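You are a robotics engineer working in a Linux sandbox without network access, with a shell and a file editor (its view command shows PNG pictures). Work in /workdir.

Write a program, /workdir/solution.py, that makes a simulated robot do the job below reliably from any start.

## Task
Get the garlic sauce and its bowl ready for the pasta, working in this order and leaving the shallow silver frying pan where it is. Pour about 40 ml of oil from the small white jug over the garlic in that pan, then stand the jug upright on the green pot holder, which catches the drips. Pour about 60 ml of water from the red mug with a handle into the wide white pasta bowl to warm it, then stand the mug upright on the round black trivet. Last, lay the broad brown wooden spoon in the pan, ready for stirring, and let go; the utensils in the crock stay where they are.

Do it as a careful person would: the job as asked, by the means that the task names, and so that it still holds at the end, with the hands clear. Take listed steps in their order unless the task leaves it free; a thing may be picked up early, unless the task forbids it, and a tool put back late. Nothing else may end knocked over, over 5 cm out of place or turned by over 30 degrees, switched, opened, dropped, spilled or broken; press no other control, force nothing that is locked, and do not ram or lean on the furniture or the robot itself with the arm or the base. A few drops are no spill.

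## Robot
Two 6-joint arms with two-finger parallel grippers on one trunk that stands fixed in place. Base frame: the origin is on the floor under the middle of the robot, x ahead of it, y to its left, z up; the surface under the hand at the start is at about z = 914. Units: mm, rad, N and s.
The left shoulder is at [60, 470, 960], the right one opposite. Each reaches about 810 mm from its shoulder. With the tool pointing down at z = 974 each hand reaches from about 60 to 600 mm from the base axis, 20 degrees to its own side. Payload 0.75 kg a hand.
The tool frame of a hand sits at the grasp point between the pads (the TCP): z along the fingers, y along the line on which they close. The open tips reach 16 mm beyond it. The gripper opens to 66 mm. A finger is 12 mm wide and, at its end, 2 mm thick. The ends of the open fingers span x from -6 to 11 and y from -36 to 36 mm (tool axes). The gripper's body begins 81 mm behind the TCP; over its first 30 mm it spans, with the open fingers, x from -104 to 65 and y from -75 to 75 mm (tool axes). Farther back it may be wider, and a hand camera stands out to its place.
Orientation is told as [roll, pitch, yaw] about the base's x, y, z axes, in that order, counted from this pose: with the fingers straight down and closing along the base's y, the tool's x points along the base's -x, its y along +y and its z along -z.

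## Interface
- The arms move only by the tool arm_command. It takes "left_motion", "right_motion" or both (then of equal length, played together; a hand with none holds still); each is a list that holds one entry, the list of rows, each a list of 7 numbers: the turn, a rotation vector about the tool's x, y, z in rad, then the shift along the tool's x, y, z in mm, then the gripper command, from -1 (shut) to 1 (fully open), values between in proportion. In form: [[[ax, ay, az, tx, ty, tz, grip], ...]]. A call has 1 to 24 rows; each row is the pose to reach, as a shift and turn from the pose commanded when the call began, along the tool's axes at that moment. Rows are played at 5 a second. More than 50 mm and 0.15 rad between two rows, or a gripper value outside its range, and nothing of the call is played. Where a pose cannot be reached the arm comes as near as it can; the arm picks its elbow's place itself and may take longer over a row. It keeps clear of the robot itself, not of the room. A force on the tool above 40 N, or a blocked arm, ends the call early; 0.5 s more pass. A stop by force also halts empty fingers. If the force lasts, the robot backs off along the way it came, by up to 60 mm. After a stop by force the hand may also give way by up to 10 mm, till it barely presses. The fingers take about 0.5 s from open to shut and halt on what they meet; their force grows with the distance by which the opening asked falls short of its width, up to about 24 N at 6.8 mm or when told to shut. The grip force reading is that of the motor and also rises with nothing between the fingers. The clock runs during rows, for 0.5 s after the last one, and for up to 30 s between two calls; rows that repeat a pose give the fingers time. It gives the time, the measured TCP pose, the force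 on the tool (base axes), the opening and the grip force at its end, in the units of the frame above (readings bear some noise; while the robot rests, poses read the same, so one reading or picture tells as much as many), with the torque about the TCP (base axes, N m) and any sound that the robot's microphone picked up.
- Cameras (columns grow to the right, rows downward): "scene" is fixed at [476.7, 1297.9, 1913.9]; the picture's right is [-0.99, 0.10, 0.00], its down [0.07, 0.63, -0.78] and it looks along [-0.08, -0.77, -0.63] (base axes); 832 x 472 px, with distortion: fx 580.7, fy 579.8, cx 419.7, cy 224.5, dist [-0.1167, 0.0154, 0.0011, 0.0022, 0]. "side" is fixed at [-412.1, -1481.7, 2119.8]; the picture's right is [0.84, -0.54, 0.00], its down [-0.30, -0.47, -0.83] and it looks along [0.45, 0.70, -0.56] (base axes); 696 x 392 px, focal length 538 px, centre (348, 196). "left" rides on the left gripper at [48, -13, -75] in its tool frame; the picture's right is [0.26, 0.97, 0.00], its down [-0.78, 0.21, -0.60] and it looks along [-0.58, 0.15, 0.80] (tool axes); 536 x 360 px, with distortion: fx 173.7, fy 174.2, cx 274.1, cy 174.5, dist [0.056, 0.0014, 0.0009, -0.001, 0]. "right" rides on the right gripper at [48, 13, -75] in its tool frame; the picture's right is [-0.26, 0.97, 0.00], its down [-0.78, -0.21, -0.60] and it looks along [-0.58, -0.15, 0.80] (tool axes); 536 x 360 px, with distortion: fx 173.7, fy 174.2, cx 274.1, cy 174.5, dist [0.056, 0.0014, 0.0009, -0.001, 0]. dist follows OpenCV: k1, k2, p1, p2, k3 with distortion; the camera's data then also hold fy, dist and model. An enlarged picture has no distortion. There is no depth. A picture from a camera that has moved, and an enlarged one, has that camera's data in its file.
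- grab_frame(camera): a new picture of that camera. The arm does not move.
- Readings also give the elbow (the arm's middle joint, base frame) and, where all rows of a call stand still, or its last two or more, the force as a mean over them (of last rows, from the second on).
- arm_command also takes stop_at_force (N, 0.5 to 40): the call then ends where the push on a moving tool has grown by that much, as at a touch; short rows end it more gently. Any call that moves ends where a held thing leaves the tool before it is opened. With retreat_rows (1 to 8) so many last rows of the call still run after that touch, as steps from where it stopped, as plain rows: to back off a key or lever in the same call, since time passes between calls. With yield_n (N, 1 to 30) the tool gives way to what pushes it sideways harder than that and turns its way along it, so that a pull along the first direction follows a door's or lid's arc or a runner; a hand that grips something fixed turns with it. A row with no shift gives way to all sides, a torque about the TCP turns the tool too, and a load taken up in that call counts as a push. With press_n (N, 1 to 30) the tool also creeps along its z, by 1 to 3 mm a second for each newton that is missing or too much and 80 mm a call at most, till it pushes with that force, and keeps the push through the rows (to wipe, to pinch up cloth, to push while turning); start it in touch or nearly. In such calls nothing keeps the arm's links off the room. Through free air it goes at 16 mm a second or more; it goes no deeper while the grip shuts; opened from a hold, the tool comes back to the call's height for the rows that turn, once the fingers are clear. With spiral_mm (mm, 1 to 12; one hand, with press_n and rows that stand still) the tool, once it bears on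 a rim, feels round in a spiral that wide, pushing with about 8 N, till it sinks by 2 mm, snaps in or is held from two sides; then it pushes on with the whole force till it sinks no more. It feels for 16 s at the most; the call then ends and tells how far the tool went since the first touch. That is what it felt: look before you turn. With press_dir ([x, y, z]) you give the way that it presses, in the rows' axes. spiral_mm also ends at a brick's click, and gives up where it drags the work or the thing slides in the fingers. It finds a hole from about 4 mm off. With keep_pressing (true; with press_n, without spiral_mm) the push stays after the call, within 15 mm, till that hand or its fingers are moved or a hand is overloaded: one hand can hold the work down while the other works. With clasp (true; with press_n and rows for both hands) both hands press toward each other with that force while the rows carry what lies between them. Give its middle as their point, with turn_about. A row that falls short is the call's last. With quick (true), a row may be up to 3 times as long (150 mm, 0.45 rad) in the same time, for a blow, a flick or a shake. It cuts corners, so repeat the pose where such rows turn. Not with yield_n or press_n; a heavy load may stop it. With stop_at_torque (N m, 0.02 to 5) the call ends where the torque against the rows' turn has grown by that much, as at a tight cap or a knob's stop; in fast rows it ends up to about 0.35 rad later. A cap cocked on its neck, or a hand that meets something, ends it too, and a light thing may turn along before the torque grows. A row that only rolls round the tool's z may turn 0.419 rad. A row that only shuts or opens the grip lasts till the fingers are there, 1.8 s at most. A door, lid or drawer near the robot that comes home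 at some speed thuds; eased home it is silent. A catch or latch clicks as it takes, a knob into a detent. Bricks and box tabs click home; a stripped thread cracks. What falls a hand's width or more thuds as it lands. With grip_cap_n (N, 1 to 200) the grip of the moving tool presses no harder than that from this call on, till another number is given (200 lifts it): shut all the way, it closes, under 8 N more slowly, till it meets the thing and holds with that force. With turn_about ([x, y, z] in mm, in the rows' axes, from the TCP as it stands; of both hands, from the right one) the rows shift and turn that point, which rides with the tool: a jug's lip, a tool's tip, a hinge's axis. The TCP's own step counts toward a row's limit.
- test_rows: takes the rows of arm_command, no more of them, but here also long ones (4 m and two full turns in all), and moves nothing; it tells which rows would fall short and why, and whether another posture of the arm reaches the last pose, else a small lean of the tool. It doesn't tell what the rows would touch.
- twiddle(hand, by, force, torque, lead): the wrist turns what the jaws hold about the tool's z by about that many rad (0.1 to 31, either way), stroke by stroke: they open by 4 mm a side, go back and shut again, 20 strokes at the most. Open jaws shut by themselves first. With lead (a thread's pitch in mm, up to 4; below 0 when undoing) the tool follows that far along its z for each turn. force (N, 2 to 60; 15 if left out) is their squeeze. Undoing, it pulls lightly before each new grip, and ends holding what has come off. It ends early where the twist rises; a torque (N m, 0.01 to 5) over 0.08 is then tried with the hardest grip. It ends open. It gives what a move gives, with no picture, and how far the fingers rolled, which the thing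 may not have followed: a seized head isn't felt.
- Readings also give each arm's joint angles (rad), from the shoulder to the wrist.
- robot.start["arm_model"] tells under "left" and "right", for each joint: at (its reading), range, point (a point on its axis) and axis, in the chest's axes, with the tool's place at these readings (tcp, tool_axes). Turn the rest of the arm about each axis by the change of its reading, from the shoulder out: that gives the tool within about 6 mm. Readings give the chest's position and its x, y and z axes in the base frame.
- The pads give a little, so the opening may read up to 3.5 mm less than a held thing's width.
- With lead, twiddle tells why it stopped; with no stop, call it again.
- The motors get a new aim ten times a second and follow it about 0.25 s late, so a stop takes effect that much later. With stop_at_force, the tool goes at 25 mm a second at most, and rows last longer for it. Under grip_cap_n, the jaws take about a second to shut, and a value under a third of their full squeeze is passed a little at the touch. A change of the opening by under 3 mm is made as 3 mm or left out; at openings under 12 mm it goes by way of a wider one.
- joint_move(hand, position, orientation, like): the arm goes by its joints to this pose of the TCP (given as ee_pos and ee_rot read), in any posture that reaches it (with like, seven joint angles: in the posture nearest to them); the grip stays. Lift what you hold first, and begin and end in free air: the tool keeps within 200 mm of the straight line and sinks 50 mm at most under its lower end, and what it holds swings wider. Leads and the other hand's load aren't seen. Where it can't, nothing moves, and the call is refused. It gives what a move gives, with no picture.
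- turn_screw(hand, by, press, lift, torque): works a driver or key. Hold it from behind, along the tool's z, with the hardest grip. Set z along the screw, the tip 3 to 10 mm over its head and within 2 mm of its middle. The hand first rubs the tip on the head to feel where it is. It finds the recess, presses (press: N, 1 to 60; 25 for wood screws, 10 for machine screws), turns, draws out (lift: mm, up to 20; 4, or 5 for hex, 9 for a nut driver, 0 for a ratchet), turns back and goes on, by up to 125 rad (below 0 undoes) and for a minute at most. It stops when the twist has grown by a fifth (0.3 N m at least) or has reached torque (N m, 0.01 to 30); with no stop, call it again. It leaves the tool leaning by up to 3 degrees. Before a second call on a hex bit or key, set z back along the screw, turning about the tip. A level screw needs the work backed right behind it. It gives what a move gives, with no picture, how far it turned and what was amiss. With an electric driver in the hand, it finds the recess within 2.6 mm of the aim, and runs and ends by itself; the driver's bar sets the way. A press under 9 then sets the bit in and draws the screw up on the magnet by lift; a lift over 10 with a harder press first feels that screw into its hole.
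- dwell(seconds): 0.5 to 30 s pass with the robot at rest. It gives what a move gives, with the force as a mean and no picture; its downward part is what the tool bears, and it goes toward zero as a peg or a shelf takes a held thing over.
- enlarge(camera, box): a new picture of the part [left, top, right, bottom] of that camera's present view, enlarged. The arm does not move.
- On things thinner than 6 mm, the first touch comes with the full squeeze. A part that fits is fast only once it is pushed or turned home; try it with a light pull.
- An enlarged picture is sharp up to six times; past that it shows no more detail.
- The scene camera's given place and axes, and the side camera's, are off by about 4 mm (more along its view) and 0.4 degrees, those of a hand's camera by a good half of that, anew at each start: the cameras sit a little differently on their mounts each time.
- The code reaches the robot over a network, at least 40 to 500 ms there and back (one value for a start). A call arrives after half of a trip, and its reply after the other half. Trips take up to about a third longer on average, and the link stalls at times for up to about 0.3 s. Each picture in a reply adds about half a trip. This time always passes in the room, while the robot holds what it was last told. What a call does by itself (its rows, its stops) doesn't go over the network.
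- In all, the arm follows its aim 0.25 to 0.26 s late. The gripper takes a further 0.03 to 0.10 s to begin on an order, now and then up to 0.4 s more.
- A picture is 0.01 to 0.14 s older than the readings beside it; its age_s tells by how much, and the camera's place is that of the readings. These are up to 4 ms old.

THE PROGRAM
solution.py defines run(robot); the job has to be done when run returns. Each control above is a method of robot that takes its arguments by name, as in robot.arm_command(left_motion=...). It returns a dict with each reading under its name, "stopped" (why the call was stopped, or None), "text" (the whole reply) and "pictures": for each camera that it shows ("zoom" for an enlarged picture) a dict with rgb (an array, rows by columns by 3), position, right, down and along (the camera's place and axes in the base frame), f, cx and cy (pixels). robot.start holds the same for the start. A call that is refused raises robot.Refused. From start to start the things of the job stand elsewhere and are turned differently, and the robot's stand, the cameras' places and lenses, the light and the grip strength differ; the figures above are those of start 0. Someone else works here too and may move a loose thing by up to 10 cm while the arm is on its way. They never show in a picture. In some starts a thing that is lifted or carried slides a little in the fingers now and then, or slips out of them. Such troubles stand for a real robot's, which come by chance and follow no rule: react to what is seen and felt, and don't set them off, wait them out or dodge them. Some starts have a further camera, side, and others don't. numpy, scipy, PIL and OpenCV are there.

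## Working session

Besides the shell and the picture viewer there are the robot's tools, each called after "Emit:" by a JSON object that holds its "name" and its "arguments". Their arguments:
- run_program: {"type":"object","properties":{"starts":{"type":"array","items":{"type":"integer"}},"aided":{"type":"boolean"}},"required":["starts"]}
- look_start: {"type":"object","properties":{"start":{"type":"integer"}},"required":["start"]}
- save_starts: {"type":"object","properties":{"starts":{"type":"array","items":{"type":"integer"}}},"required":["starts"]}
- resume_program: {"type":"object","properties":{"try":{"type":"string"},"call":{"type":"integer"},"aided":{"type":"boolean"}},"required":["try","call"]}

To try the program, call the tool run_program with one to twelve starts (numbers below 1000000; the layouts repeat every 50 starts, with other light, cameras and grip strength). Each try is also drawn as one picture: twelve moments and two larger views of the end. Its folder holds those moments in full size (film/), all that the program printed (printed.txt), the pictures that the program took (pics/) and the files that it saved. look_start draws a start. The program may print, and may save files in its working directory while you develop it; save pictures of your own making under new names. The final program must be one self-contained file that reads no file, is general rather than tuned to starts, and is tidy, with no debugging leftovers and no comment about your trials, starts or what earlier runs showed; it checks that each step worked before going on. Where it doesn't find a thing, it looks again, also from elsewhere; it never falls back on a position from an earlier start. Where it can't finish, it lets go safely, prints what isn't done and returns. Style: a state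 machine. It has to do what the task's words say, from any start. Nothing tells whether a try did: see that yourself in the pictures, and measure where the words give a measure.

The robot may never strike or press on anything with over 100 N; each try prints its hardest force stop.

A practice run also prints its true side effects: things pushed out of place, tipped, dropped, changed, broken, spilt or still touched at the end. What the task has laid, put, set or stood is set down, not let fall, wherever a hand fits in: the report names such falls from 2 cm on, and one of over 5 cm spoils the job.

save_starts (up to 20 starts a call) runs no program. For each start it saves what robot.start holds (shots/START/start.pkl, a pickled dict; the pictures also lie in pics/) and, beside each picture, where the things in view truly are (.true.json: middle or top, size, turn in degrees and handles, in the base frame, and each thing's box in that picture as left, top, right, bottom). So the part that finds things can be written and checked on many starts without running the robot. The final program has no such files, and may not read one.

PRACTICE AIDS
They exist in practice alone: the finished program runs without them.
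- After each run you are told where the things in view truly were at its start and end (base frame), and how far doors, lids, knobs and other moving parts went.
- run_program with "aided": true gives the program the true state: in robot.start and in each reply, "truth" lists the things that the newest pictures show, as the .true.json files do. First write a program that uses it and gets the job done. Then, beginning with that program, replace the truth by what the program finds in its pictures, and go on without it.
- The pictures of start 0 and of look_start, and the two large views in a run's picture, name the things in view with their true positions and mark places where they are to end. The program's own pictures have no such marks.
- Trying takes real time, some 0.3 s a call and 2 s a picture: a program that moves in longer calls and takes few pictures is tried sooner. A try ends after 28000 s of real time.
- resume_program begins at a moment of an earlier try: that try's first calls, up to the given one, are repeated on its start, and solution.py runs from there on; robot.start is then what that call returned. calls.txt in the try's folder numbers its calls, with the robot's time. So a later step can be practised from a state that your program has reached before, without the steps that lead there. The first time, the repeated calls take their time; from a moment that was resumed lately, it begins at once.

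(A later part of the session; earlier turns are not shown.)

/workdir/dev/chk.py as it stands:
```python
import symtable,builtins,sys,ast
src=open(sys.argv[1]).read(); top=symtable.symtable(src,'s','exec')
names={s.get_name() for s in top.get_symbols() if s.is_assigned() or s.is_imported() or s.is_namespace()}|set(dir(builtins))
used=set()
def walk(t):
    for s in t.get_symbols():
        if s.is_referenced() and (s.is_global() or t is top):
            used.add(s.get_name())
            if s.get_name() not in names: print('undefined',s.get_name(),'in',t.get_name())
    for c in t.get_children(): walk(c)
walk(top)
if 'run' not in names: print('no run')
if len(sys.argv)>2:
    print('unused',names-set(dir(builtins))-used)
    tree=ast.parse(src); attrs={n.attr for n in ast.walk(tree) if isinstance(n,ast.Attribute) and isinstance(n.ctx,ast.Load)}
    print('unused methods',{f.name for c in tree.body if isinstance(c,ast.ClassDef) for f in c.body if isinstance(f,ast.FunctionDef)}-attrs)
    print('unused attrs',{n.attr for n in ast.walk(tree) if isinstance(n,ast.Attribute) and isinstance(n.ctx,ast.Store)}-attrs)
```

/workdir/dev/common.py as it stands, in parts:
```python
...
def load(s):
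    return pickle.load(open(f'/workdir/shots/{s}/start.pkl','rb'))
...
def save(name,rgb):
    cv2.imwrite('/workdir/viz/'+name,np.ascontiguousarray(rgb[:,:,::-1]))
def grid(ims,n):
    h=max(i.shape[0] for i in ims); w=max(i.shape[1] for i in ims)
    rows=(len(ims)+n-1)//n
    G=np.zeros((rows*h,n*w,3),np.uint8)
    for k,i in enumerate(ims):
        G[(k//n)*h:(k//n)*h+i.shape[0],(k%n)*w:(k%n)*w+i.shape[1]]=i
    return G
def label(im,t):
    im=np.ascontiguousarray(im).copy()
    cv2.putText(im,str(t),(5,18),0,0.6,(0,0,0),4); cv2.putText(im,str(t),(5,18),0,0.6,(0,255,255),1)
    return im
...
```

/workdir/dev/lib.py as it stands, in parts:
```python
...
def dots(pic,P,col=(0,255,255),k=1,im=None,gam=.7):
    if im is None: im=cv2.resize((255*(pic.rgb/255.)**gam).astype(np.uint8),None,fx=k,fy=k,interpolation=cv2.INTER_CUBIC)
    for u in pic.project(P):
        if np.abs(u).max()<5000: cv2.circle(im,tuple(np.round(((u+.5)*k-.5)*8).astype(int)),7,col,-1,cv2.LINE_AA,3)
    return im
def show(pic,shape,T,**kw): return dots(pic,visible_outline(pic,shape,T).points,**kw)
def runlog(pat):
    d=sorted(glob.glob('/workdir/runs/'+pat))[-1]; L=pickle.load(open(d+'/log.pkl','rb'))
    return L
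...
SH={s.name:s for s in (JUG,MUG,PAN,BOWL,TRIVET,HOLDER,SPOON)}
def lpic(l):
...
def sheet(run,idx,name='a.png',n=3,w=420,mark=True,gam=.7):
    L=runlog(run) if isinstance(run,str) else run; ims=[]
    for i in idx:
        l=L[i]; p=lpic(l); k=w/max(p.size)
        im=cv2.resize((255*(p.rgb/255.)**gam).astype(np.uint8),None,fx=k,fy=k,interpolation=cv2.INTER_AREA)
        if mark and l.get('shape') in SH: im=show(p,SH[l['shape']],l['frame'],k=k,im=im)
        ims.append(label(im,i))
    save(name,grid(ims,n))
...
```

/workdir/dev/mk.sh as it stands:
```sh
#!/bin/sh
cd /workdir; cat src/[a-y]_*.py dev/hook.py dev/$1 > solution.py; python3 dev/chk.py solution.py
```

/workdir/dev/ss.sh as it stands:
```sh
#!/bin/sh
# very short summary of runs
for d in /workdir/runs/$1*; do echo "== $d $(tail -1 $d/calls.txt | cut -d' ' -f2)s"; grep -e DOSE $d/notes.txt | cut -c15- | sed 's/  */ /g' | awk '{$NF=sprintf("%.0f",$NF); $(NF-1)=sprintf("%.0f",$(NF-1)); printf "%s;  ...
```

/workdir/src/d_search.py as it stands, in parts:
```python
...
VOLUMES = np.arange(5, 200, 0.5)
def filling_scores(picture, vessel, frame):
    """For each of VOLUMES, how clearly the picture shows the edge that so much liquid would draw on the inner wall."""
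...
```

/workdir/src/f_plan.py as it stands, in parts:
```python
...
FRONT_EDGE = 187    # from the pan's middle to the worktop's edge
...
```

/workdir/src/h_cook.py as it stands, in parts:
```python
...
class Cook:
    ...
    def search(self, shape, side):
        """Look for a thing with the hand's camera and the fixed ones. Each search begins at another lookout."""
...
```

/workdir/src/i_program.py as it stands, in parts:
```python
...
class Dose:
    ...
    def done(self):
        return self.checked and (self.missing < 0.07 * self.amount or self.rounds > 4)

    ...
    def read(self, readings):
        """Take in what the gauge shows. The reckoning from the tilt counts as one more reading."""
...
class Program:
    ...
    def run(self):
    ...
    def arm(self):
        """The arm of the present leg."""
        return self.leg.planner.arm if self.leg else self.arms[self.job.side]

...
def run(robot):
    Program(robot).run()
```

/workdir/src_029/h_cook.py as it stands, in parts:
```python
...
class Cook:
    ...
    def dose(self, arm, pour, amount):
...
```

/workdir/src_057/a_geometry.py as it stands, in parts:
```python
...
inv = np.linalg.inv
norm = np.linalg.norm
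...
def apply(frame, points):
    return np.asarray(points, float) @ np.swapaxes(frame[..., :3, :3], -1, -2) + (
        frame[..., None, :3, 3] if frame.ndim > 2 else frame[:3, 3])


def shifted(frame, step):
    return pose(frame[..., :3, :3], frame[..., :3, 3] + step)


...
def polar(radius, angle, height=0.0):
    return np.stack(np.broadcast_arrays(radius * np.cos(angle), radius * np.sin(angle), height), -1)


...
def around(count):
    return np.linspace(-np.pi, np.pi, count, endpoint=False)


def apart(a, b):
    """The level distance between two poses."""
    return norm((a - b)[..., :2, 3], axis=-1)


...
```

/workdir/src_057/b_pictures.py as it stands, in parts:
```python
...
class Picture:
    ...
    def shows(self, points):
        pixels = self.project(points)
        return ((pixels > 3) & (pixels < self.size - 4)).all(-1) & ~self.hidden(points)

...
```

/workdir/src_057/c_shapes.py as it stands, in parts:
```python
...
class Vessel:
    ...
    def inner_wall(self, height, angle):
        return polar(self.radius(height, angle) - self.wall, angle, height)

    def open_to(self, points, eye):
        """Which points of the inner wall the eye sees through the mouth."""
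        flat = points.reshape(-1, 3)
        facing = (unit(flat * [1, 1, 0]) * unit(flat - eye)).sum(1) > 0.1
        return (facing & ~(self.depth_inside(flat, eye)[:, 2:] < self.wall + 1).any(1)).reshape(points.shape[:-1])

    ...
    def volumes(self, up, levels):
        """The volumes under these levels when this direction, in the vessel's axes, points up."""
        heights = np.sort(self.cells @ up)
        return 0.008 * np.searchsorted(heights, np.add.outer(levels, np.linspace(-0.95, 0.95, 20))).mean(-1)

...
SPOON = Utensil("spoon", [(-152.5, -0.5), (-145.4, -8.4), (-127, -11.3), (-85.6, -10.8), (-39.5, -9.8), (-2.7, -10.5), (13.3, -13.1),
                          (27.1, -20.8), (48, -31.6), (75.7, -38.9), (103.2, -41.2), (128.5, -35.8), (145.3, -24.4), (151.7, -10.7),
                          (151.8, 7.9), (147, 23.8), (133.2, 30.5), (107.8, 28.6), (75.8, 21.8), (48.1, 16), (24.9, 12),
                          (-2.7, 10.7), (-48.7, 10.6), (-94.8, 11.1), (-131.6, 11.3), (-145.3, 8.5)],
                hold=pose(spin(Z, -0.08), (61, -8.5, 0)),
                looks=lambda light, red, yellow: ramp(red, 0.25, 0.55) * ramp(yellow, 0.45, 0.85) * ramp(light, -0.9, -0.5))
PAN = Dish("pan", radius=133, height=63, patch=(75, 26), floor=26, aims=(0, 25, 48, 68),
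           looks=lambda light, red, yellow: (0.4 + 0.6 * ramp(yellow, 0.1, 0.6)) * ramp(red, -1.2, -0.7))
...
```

```bash
cd /workdir; for s in 128 127 129 131; do echo == $s; grep -e spoon -e depths -e gap runs/058_start$s/notes.txt | grep -v STATE | cut -c10-130 | sed 's/  */ /g' | grep -e examine -e across -e depths -e 'in hand' ; done; cd dev; python3 -c "
from lib import *
import re
ims=[]
for s in (128,127,129,131):
    N=open('/workdir/runs/058_start%d/notes.txt'%s).read(); i=int(re.search(r'across.*#(\d+)',N).group(1)); l=runlog('058_start%d'%s)[i]; p=lpic(l); k=520/max(p.size)
    im=cv2.resize((255*(p.rgb/255.)**.7).astype(np.uint8),None,fx=k,fy=k,interpolation=cv2.INTER_AREA); ims.append(label(show(p,SPOON,l['frame'],k=k,im=im),s))
save('a.png',grid(ims,2))"
```

```text
== 128
examine spoon [ 584. -488. 939.] 0.585 0.953 [ 585.27 -488.69 936.42] [-0.37 0.02 0.93] #17
across spoon support 0.61 shift [ 1.53 1. 0.17 -0.82 -0.54 7.3 ] [-0.36 -0. 0.93] #18
in hand support 0.54 [ 0.94 -0.32 -0.54] tip [63.94 -4.73 -0.53] tilt 17.3 gap 55.0 #23
depths [9.95 7.25] 
in hand still tilt 17.0 gap 55.0 #24
in hand support 0.54 [ 0.67 -1.19 -0.18] tip [63.37 -4.47 -0.1 ] tilt 16.2 gap 54.7 #25
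== 127
examine spoon [ 584. -494. 939.] 0.571 0.978 [ 581.04 -493.35 940.56] [-0.38 0.03 0.93] #17
across spoon support 0.62 shift [ 0.82 -0.11 -1.02 -0.54 1.73 2.33] [-0.38 0.02 0.93] #18
in hand support 0.50 [0.58 0.14 0.61] tip [57.09 -8.03 0.41] tilt 19.8 gap 54.2 #24
depths [9. 9.06] 
in hand still tilt 19.8 gap 54.2 #25
in hand support 0.44 [ 0.39 -1.03 -0.34] tip [56.71 -8.17 0.45] tilt 8.4 gap 54.2 #26
== 129
examine spoon [ 584. -494. 939.] 0.593 0.917 [ 579.91 -489.92 939.73] [-0.37 0.03 0.93] #17
across spoon support 0.59 shift [ 1.58 1.07 0.23 -4.4 -0.92 5.77] [-0.35 0. 0.94] #18
in hand support 0.46 [ 0.11 0.05 -0.01] tip [58.38 -7.78 -0.57] tilt 20.4 gap 54.3 #23
depths [10.05 10.06] 
in hand still tilt 20.2 gap 54.3 #24
in hand support 0.45 [ 0.26 -1.08 -0.44] tip [58.06 -8.07 -0.74] tilt 17.3 gap 54.3 #25
== 131
examine spoon [ 542. -440. 939.] 0.563 0.971 [ 539.6 -440.42 937.04] [-0.37 0.02 0.93] #17
across spoon support 0.59 shift [ 0.52 -0.34 -1.34 0.3 0.07 1.9 ] [-0.38 0.02 0.93] #18
in hand support 0.49 [ 0.03 -0.04 0.18] tip [58.69 -7.08 2.1 ] tilt 18.8 gap 52.8 #25
depths [5.24 9.46] 
in hand still tilt 18.7 gap 52.8 #26
in hand support 0.42 [-0.47 -1.73 -0.51] tip [58.61 -7.29 2.24] tilt 7.5 gap 52.8 #27
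```

View /workdir/viz/a.png

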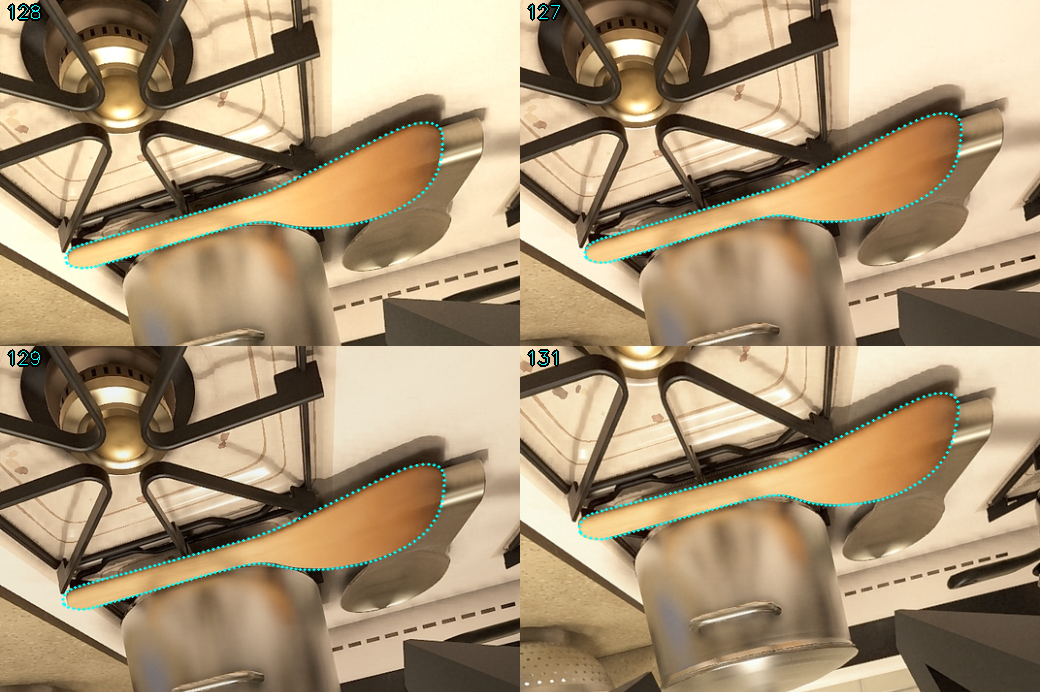

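```bash
cd /workdir/dev; cat > e25.py <<'E'
def run2(robot):
    p=Program(robot); rng=np.random.default_rng(int(abs(robot.start['left_ee_pos'][0]*10))); done=set()
    def corrupt(shape):
        if shape in done or shape not in p.places or shape is PAN: return
        done.add(shape); old=p.places[shape]; best=None
        for k in range(40):
            new=shifted(old,polar(rng.uniform(45,100),rng.uniform(-np.pi,np.pi)))
            r=getattr(shape,'reach',30)
            free=min([apart(new,q)-getattr(s,'reach',30)-r for s,q in p.places.items() if s is not shape and s is not SPOON and not (p.arm.load and p.arm.load.thing is s)]+[new[0,3]-r-p.kitchen.stove[0,3]+FRONT_EDGE,p.kitchen.stove[0,3]+(130 if shape is SPOON else 260)-r-new[0,3]])
            if best is None or min(free,10)>best[0]: best=(min(free,10),new)
        p.places[shape]=best[1]; print('corrupt',shape.name,(best[1]-old)[:2,3].round(),round(best[0]))
    plan0=p.plan
    def plan():
        if p.arm.load:
            corrupt(p.job.dose.target if p.job.pours else p.job.goal)
        else: corrupt(p.job.thing)
        return plan0()
    p.plan=plan
    p.run()
E
./mk.sh e25.py
```

```text
(no output)
```

Emit:
{"name": "run_program", "arguments": {"starts": [132,133,135,136]}}

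```text
start 132: the program ran to its end; ended at 627 s after 379 calls; force stops 0; side effects: none; picture: runs/059_start132/film.png
truly, at the start (base frame, mm): milk jug middle [389.0, 154.0, 964.0], turned 37.0 degrees; frying pan middle [429.0, -192.0, 978.0], turned -118.0 degrees; pot holder middle [410.0, 330.0, 920.0], turned -90.0 degrees; mug middle [563.0, 160.0, 961.0], turned 158.0 degrees; pasta bowl middle [414.0, 608.0, 936.0], turned 40.0 degrees; trivet middle [610.0, 330.0, 923.0], turned -90.0 degrees; wooden spoon middle [588.0, -494.0, 943.0], turned -90.0 degrees; burner grate middle [472.0, -538.0, 922.0], turned -90.0 degrees; front right burner knob middle [303.0, -519.0, 838.0], turned to 0.0 degrees (shut 0.0, open 165.0); oven knob middle [303.0, -317.0, 838.0], turned to 0.0 degrees (shut 0.0, open 265.0); back right burner knob middle [303.0, -619.0, 838.0], turned to 0.0 degrees (shut 0.0, open 165.0); stock pot lid middle [699.0, -538.0, 1094.0], turned 0.0 degrees; back left burner knob middle [303.0, -15.0, 838.0], turned to 0.0 degrees (shut 0.0, open 165.0); stock pot middle [699.0, -538.0, 1003.0], turned 0.0 degrees
truly, at the end (base frame, mm): milk jug middle [405.0, 320.0, 975.0], turned -43.0 degrees; frying pan middle [429.0, -192.0, 978.0], turned -118.0 degrees; pot holder middle [410.0, 330.0, 920.0], turned -90.0 degrees; mug middle [592.0, 340.0, 979.0], turned 136.0 degrees; pasta bowl middle [414.0, 608.0, 936.0], turned 40.0 degrees; trivet middle [610.0, 330.0, 923.0], turned -90.0 degrees; wooden spoon middle [516.0, -164.0, 972.0], turned -59.0 degrees; back right burner knob middle [303.0, -619.0, 838.0], turned to 0.0 degrees (shut 0.0, open 165.0); front right burner knob middle [303.0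, -519.0, 838.0], turned to 0.0 degrees (shut 0.0, open 165.0)
truly, parts that move: front right burner knob turns from 0 (shut) to 165 (open) degrees: 0 at the start, 0 to 0 on the way, 0 at the end; oven knob turns from 0 (shut) to 265 (open) degrees: 0 at the start, 0 to 0 on the way, 0 at the end; back right burner knob turns from 0 (shut) to 165 (open) degrees: 0 at the start, 0 to 0 on the way, 0 at the end; back left burner knob turns from 0 (shut) to 165 (open) degrees: 0 at the start, 0 to 0 on the way, 0 at the end; front left burner knob turns from 0 (shut) to 165 (open) degrees: 0 at the start, 0 to 0 on the way, 0 at the end; top drawer slides from 0 (shut) to 575 (open) mm: 0 at the start, 0 to 0 on the way, 0 at the end; second drawer slides from 0 (shut) to 575 (open) mm: 0 at the start, 0 to 0 on the way, 0 at the end
corrupt jug [ -2. -95.] 10
PLAN: no way was found for the jug
corrupt pot holder [ 14. -43.] 10
corrupt mug [57. 24.] 10
corrupt bowl [58. 73.] 10
corrupt trivet [-31.  79.] 10
corrupt spoon [-54.  48.] 10

start 133: the program ran to its end; ended at 493 s after 313 calls; force stops 0; side effects: none; picture: runs/059_start133/film.png
truly, at the start (base frame, mm): milk jug middle [334.0, 99.0, 964.0], turned 12.0 degrees; frying pan middle [379.0, -242.0, 978.0], turned -118.0 degrees; pot holder middle [360.0, 280.0, 920.0], turned -90.0 degrees; mug middle [536.0, 101.0, 961.0], turned -20.0 degrees; pasta bowl middle [382.0, 562.0, 936.0], turned -84.0 degrees; trivet middle [560.0, 280.0, 923.0], turned -90.0 degrees; wooden spoon middle [538.0, -544.0, 943.0], turned -90.0 degrees; burner grate middle [422.0, -588.0, 922.0], turned -90.0 degrees; oven knob middle [253.0, -367.0, 838.0], turned to 0.0 degrees (shut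 0.0, open 265.0); front right burner knob middle [253.0, -569.0, 838.0], turned to 0.0 degrees (shut 0.0, open 165.0); stock pot lid middle [649.0, -588.0, 1094.0], turned 0.0 degrees; back right burner knob middle [253.0, -669.0, 838.0], turned to 0.0 degrees (shut 0.0, open 165.0); back left burner knob middle [253.0, -65.0, 838.0], turned to 0.0 degrees (shut 0.0, open 165.0); stock pot middle [649.0, -588.0, 1003.0], turned 0.0 degrees; burner grate middle [422.0, -150.0, 922.0], turned -90.0 degrees; spoon rest middle [661.0, -398.0, 930.0], turned -1.0 degrees
truly, at the end (base frame, mm): milk jug middle [356.0, 259.0, 975.0], turned -59.0 degrees; frying pan middle [379.0, -242.0, 978.0], turned -118.0 degrees; pot holder middle [360.0, 279.0, 920.0], turned -90.0 degrees; mug middle [579.0, 278.0, 979.0], turned -1.0 degrees; pasta bowl middle [382.0, 562.0, 936.0], turned -84.0 degrees; trivet middle [560.0, 280.0, 923.0], turned -90.0 degrees; wooden spoon middle [384.0, -92.0, 972.0], turned 120.0 degrees; back right burner knob middle [253.0, -669.0, 838.0], turned to 0.0 degrees (shut 0.0, open 165.0); front right burner knob middle [253.0, -569.0, 838.0], turned to 0.0 degrees (shut 0.0, open 165.0); burner grate middle [424.0, -588.0, 922.0], turned -90.0 degrees
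truly, parts that move: oven knob turns from 0 (shut) to 265 (open) degrees: 0 at the start, 0 to 0 on the way, 0 at the end; front right burner knob turns from 0 (shut) to 165 (open) degrees: 0 at the start, 0 to 0 on the way, 0 at the end; back right burner knob turns from 0 (shut) to 165 (open) degrees: 0 at the start, 0 to 0 on the way, 0 at the end; back left burner knob turns from 0 (shut) to 165 (open) degrees: 0 at the start, 0 to 0 on the way, 0 at the end; front left burner knob turns from 0 (shut) to 165 (open) degrees: 0 at the start, 0 to 0 on the way, 0 at the end; top drawer slides from 0 (shut) to 575 (open) mm: 0 at the start, 0 to 0 on the way, 0 at the end; second drawer slides from 0 (shut) to 575 (open) mm: 0 at the start, 0 to 0 on the way, 0 at the end
corrupt jug [55. -2.] 10
APPROACH: the jug is not where it was
corrupt pot holder [ -6. -58.] 10
corrupt mug [ 71. -62.] 10
PLAN: no way was found for the mug
corrupt bowl [ 92. -25.] 10
corrupt trivet [-4. 47.] 10
corrupt spoon [-62. -66.] 10
APPROACH: the spoon is not where it was

start 135: the program ran to its end; ended at 530 s after 284 calls; force stops 0; side effects: none; picture: runs/059_start135/film.png
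truly, at the start (base frame, mm): milk jug middle [341.0, 157.0, 964.0], turned 36.0 degrees; frying pan middle [379.0, -192.0, 978.0], turned -118.0 degrees; pot holder middle [360.0, 330.0, 920.0], turned -90.0 degrees; mug middle [496.0, 164.0, 961.0], turned -166.0 degrees; pasta bowl middle [366.0, 608.0, 936.0], turned 1.0 degrees; trivet middle [560.0, 330.0, 923.0], turned -90.0 degrees; wooden spoon middle [538.0, -494.0, 943.0], turned -90.0 degrees; burner grate middle [422.0, -538.0, 922.0], turned -90.0 degrees; front right burner knob middle [253.0, -519.0, 838.0], turned to 0.0 degrees (shut 0.0, open 165.0); back right burner knob middle [253.0, -619.0, 838.0], turned to 0.0 degrees (shut 0.0, open 165.0); oven knob middle [253.0, -317.0, 838.0], turned to 0.0 degrees (shut 0.0, open 265.0); stock pot lid middle [649.0, -538.0, 1094.0], turned 0.0 degrees; stock pot middle [649.0, -538.0, 1003.0], turned 0.0 degrees; back left burner knob middle [253.0, -15.0, 838.0], turned to 0.0 degrees (shut 0.0, open 165.0); burner grate middle [646.0, -538.0, 922.0], turned 90.0 degrees; burner grate middle [422.0, -100.0, 922.0], turned -90.0 degrees
truly, at the end (base frame, mm): milk jug middle [351.0, 311.0, 975.0], turned -59.0 degrees; frying pan middle [379.0, -192.0, 978.0], turned -118.0 degrees; pot holder middle [360.0, 330.0, 920.0], turned -90.0 degrees; mug middle [538.0, 321.0, 979.0], turned -148.0 degrees; pasta bowl middle [366.0, 608.0, 936.0], turned 1.0 degrees; trivet middle [560.0, 330.0, 923.0], turned -90.0 degrees; wooden spoon middle [407.0, -35.0, 972.0], turned 104.0 degrees; burner grate middle [423.0, -538.0, 922.0], turned -90.0 degrees
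truly, parts that move: front right burner knob turns from 0 (shut) to 165 (open) degrees: 0 at the start, 0 to 0 on the way, 0 at the end; back right burner knob turns from 0 (shut) to 165 (open) degrees: 0 at the start, 0 to 0 on the way, 0 at the end; oven knob turns from 0 (shut) to 265 (open) degrees: 0 at the start, 0 to 0 on the way, 0 at the end; back left burner knob turns from 0 (shut) to 165 (open) degrees: 0 at the start, 0 to 0 on the way, 0 at the end; front left burner knob turns from 0 (shut) to 165 (open) degrees: 0 at the start, 0 to 0 on the way, 0 at the end
corrupt jug [ 13. -60.] 10
PLAN: no way was found for the jug
corrupt pot holder [  9. -74.] 10
corrupt mug [ 41. -53.] 10
PLAN: no way was found for the mug
corrupt bowl [ 2. 53.] 10
corrupt trivet [-14.  84.] 10
corrupt spoon [-43.  21.] 10

start 136: the program ran to its end; ended at 559 s after 355 calls; force stops 0; side effects: none; picture: runs/059_start136/film.png
truly, at the start (base frame, mm): milk jug middle [355.0, 134.0, 964.0], turned 174.0 degrees; frying pan middle [429.0, -192.0, 978.0], turned -118.0 degrees; pot holder middle [410.0, 330.0, 920.0], turned -90.0 degrees; mug middle [530.0, 152.0, 961.0], turned -90.0 degrees; pasta bowl middle [424.0, 637.0, 936.0], turned -87.0 degrees; trivet middle [610.0, 330.0, 923.0], turned -90.0 degrees; wooden spoon middle [588.0, -494.0, 943.0], turned -90.0 degrees; burner grate middle [472.0, -538.0, 922.0], turned -90.0 degrees; front right burner knob middle [303.0, -519.0, 838.0], turned to 0.0 degrees (shut 0.0, open 165.0); oven knob middle [303.0, -317.0, 838.0], turned to 0.0 degrees (shut 0.0, open 265.0); back right burner knob middle [303.0, -619.0, 838.0], turned to 0.0 degrees (shut 0.0, open 165.0); back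 left burner knob middle [303.0, -15.0, 838.0], turned to 0.0 degrees (shut 0.0, open 165.0); stock pot lid middle [699.0, -538.0, 1094.0], turned 0.0 degrees; burner grate middle [472.0, -100.0, 922.0], turned -90.0 degrees; stock pot middle [699.0, -538.0, 1003.0], turned 0.0 degrees
truly, at the end (base frame, mm): milk jug middle [404.0, 316.0, 975.0], turned -45.0 degrees; frying pan middle [429.0, -192.0, 978.0], turned -118.0 degrees; pot holder middle [410.0, 329.0, 920.0], turned -90.0 degrees; mug middle [619.0, 320.0, 979.0], turned -29.0 degrees; pasta bowl middle [424.0, 637.0, 936.0], turned -87.0 degrees; trivet middle [610.0, 330.0, 923.0], turned -90.0 degrees; wooden spoon middle [454.0, -34.0, 972.0], turned 105.0 degrees; back right burner knob middle [303.0, -619.0, 838.0], turned to 0.0 degrees (shut 0.0, open 165.0); front right burner knob middle [303.0, -519.0, 838.0], turned to 0.0 degrees (shut 0.0, open 165.0)
truly, parts that move: front right burner knob turns from 0 (shut) to 165 (open) degrees: 0 at the start, 0 to 0 on the way, 0 at the end; oven knob turns from 0 (shut) to 265 (open) degrees: 0 at the start, 0 to 0 on the way, 0 at the end; back right burner knob turns from 0 (shut) to 165 (open) degrees: 0 at the start, 0 to 0 on the way, 0 at the end; back left burner knob turns from 0 (shut) to 165 (open) degrees: 0 at the start, 0 to 0 on the way, 0 at the end; hood light knob turns from 0 (shut) to 90 (open) degrees: 90 at the start, 90 to 90 on the way, 90 at the end; front left burner knob turns from 0 (shut) to 165 (open) degrees: 0 at the start, 0 to 0 on the way, 0 at the end; top drawer slides from 0 (shut) to 575 (open) mm: 0 at the start, 0 to 0 on the way, 0 at the end; second drawer slides from 0 (shut) to 575 (open) mm: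 0 at the start, 0 to 0 on the way, 0 at the end
corrupt jug [ 79. -36.] 10
APPROACH: the jug is not where it was
corrupt pot holder [ 27. -58.] 10
corrupt mug [-68.   8.] 10
APPROACH: the mug is not where it was
corrupt bowl [47. 41.] 10
corrupt trivet [16. 90.] 10
corrupt spoon [-23. -80.] 10
PLAN: no way was found for the spoon
```

```bash
cd /workdir; dev/ss.sh 059 0; for s in 132 133 135 136; do echo == $s; grep 'moved?' runs/059_start$s/notes.txt | sed 's/  */ /g' | python3 -c "
import sys,re
for l in sys.stdin:
    d=[float(x) for x in re.findall(r'\[(.*?)\]',l)[-1].split()]
    if (d[0]**2+d[1]**2)**.5>14: print(l.strip())"; done; grep -c still runs/059*/notes.txt;  grep -c 'in hand' runs/059*/notes.txt
```

```text
== /workdir/runs/059_start132 627.2s
[78.5 74. 70.5] 0 4; [40. 35. 35.5] 37 2; [30.5 30. 27.5] 44 0; [nan nan nan] 0 12; [nan nan nan] 50 12; [nan nan nan] 56 12; [nan nan nan] 64 12; 
== /workdir/runs/059_start133 493.1s
[97. 96.5 93.5] 0 4; [65. 63. 61.5] 33 7; [57.5 50.5 49.5] 43 6; [118. 117.5 118. ] 0 12; [82.5 80. 80.5] 38 13; [70.5 70. 69.5] 48 13; [57.5 56. 56. ] 61 10; 
== /workdir/runs/059_start135 530.3s
[91. 88.5 84.5] 0 4; [58.5 54.5 51. ] 34 6; [48. 44. 41.] 43 3; [116.5 117.5 118.5] 0 12; [65.5 63.5 64. ] 52 9; [55. 54. 55.] 62 8; 
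== /workdir/runs/059_start136 559.1s
[90. 91.5 89. ] 0 4; [59. 51.5 57. ] 34 6; [54.5 49.5 50. ] 40 8; [54.5 53.5 48.5] 39 10; [48. 40. 45.5] 43 10; [118. 120. 120.5] 0 12; [80.5 79.5 76. ] 42 18; [66.5 64.5 61. ] 57 19; [59.5 57. 55.5] 63 19; 
== 132
72 227 moved? jug 0.274 [0.11 0.17] [-15.6 -0.89]
97 237 moved? pan 0.597 [0.16 0.19 0.21] [ 11.15 -17.44]
105 241 moved? pot holder 0.592 [0.3 0.34 0.21] [-11.78 40.96]
131 265 moved? bowl 0.141 [0.14 0.39 0. ] [-53.6 -76.1]
159 274 moved? trivet 0.161 [0.07 0.29 0.2 ] [ 34.28 -81.09]
== 133
48 40 moved? pot holder 0.519 [0.34 0.34 0.22] [ 5.71 58.53]
76 95 moved? bowl 0.159 [0.34 0.24 0.15] [-92.34 25.68]
106 106 moved? trivet 0.263 [0.29 0.28 0.11] [ 2.95 -42.94]
== 135
47 291 moved? pot holder 0.451 [0.35 0.37 0.19] [-8.06 72.43]
74 813 moved? bowl 0.208 [0.31 0.37 0.18] [ -2.12 -51.1 ]
94 820 moved? trivet 0.184 [0.35 0.14 0.19] [ 15.43 -82.67]
== 136
65 50 moved? pot holder 0.441 [0.3 0.31 0.2 ] [-26.5 55.39]
99 78 moved? bowl 0.286 [0.43 0.18 0.29] [-42.04 -44.02]
125 85 moved? trivet 0.152 [0.27 0.18 0.2 ] [-10.49 -91.69]
runs/059_start132/notes.txt:44
runs/059_start133/notes.txt:24
runs/059_start135/notes.txt:26
runs/059_start136/notes.txt:45
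runs/059_start132/notes.txt:57
runs/059_start133/notes.txt:49
runs/059_start135/notes.txt:44
runs/059_start136/notes.txt:59
```

View /workdir/runs/059_start133/film.png

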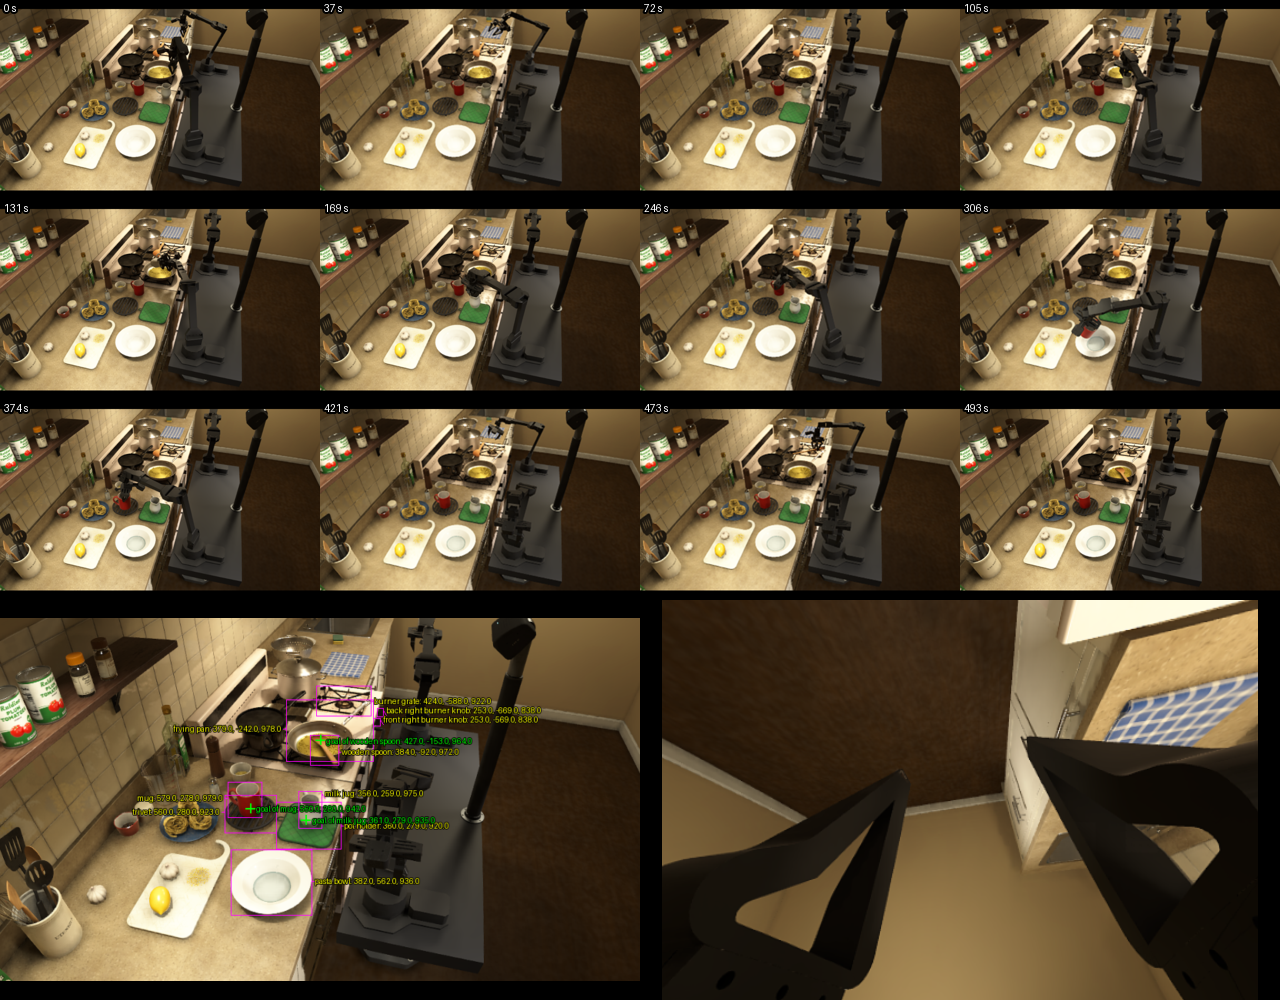

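```bash
cd /workdir; sed -n '/STATE TAKE mug/,/STATE PLACE mug/p' runs/059_start132/notes.txt | cut -c1-170 | sed 's/  */ /g' | head -44; cd dev; export OMP_NUM_THREADS=1; python3 -c "
from lib import *
import re
N=open('/workdir/runs/059_start132/notes.txt').read(); N=N[N.index('GAUGE mug'):]
idx=[int(x) for x in re.findall(r'gauge.*#(\d+)',N)]
sheet('059_start132',idx[:6]+idx[9:12],n=3,w=380,mark=False)
R=[]
for f in sorted(glob.glob('/workdir/runs/05[1-8]*/notes.txt')):
    for l in open(f):
        if 'moved?' in l:
            b=[[float(x) for x in g.split()] for g in re.findall(r'\[(.*?)\]',l)]; th=float(l.split('[')[0].split()[-1])
            if norm(b[1])>18: R.append((round(sum(b[0])-1.15*th,2),f[14:26],' '.join(l.split()[3:])))
for r in sorted(R)[::-1][:8]: print(r)
"
```

```text
122 261 STATE TAKE mug 
125 262 look mug support 0.45 shift [ 0.29 -0.02 0.47 0.74 0.02 -1.66] #99
125 262 miss [ 0.28 0.09 -0.49 -1.83 1.19 1.57] [2.4, -0.8, -8.0] 
126 263 look mug support 0.43 shift [-0.08 0.02 -0.36 -0.13 -1.04 -1.74] #100
126 263 miss [-0.43 -0.15 0.35 -1.89 -0.49 0.91] [-15.0, 9.5, 0.0] 
127 263 gap 9.7 
127 263 in hand support 0.47 [ 2.85 0.99 -3.76] tip [ 12.63 -29.87 80.1 ] tilt 3.1 gap 9.7 #101
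128 263 in hand support 0.39 [-2.57 -0.52 3.41] tip [ 14.07 -31.61 79.67] tilt 0.4 gap 7.3 #102
128 263 STATE PLAN mug 
128 264 plan 1 0 1.965 left az -59 lean 0.60 sight 0.0 lip -180 head -36 spot [484. 670. 978.] rise 20 pull 0 place [608. 331. 932.] 
128 264 STATE CARRY mug 
131 264 in hand still tilt 0.4 gap 7.3 #103
131 265 moved? bowl 0.141 [0.14 0.39 0. ] [-53.6 -76.1] 
131 265 dish bowl [0.14 0.39 0. ] [413.75 605.48 914. ] 
131 265 STATE PLAN mug 
131 265 plan 1 0 inf None 
131 266 plan 0.5 0 inf None 
131 266 plan 0 0 0.933 left az -59 lean 0.60 sight 0.0 lip -180 head -156 spot [395. 597. 978.] rise 20 pull 70 place [608. 331. 932.] 
131 266 STATE CARRY mug 
134 266 in hand still tilt 0.4 gap 7.3 #107
134 267 moved? bowl 0.864 [0.16 0.5 0.22] [-1.77 2.52] 
134 267 STATE GAUGE mug 
135 267 in hand still tilt 11.6 gap 7.3 #111
135 267 gauge 42 0.203 99.0 0.065 #112
136 267 in hand still tilt 25.9 gap 7.3 #113
136 267 gauge 52 0.451 100.0 0.11 #114
137 268 in hand still tilt 37.1 gap 7.0 #115
137 268 gauge 62 0.648 98.0 0.109 #116
137 268 DOSE [nan nan nan] 0.0 12 
137 268 STATE POUR mug 
137 268 moved? bowl 0.876 [0.19 0.48 0.22] [-0.45 2.22] 
139 269 in hand support 0.40 [-0.65 0.84 0.95] tip [ 13.93 -31.68 79.16] tilt 69.4 gap 7.0 #120
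140 269 in hand still tilt 72.2 gap 7.0 #121
141 269 PEAK 72.219 72.186 0.707 
141 269 STATE GAUGE mug 
142 269 in hand still tilt 30.0 gap 6.8 #122
142 269 gauge 42 0.523 68.0 0.084 #123
143 269 in hand still tilt 41.8 gap 6.8 #124
143 269 gauge 52 0.73 67.0 0.084 #125
144 269 in hand still tilt 51.4 gap 6.8 #126
144 269 gauge 62 0.897 197.0 0.128 #127
144 269 DOSE [nan nan nan] 49.857 12.0 
144 269 STATE POUR mug 
144 270 moved? bowl 0.815 [0.17 0.52 0.13] [-2.32 3.24] 
(0.24, '057_start102', 'mug 0.217 [0.3 0.19] [21.04 -8.57]')
(0.04, '052_start2/n', 'jug 0.139 [0.18 0.02] [-59.63 -9.13]')
(0.03, '052_start30/', 'mug 0.422 [0.26 0.26] [17.56 -6.46]')
(0.01, '052_start2/n', 'mug 0.552 [0.31 0.33] [16.35 -7.7 ]')
```

View /workdir/viz/a.png

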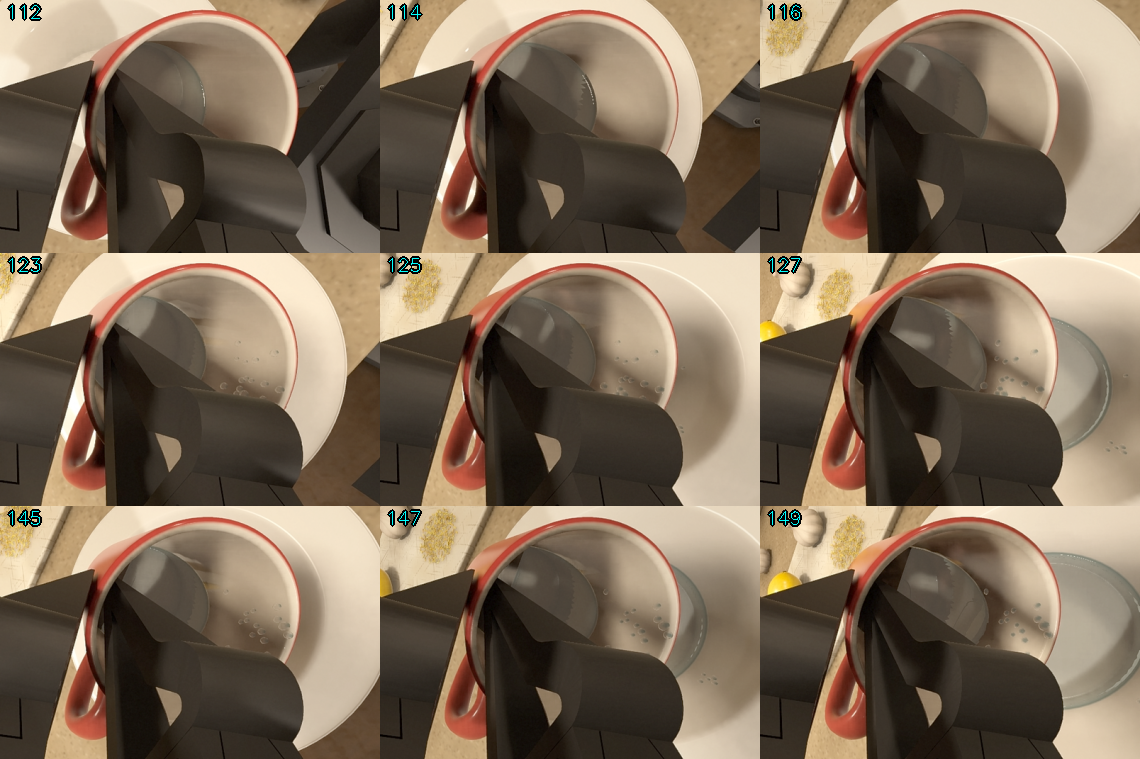

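```bash
cd /workdir/dev; export OMP_NUM_THREADS=1; cat > t96.py <<'E'
from lib import *
L=runlog(sys.argv[1]); ims=[]
for i in eval(sys.argv[2]):
    l=L[i]; p=lpic(l); F=l['frame']; V=SH[l['shape']]; k=560/max(p.size)
    im=cv2.resize((255*(p.rgb/255.)**.6).astype(np.uint8),None,fx=k,fy=k,interpolation=cv2.INTER_AREA); im=show(p,V,F,k=k,im=im)
    if l['note']=='gauge':
        wall=V.inner_wall(np.arange(V.floor+2,V.height-4,0.4)[:,None],around(120)); up=F[2,:3]; vol=V.volumes(up,wall@up); s=filling_scores(p,V,F); v=VOLUMES[s.argmax()]
        for vv,c in ((v,(255,255,0)),(v+15,(255,0,255)),(v-15,(0,255,0))):
            P=wall[np.abs(vol-vv).argmin(0),np.arange(120)][np.abs(vol-vv).min(0)<1]; P=P[V.open_to(P,apply(inv(F),p.eye))&p.shows(apply(F,P))]; dots(p,apply(F,P),c,k,im)
        print(i,v,s.max())
    ims.append(label(im,i))
save('a.png',grid(ims,2))
E
python3 t96.py 059_start132 "[114,116,125,149]"
```

```text
114 103.0 0.10488845377564962
116 99.5 0.10316045127609191
125 67.0 0.0829436885769157
149 19.5 0.16662197741650686
```

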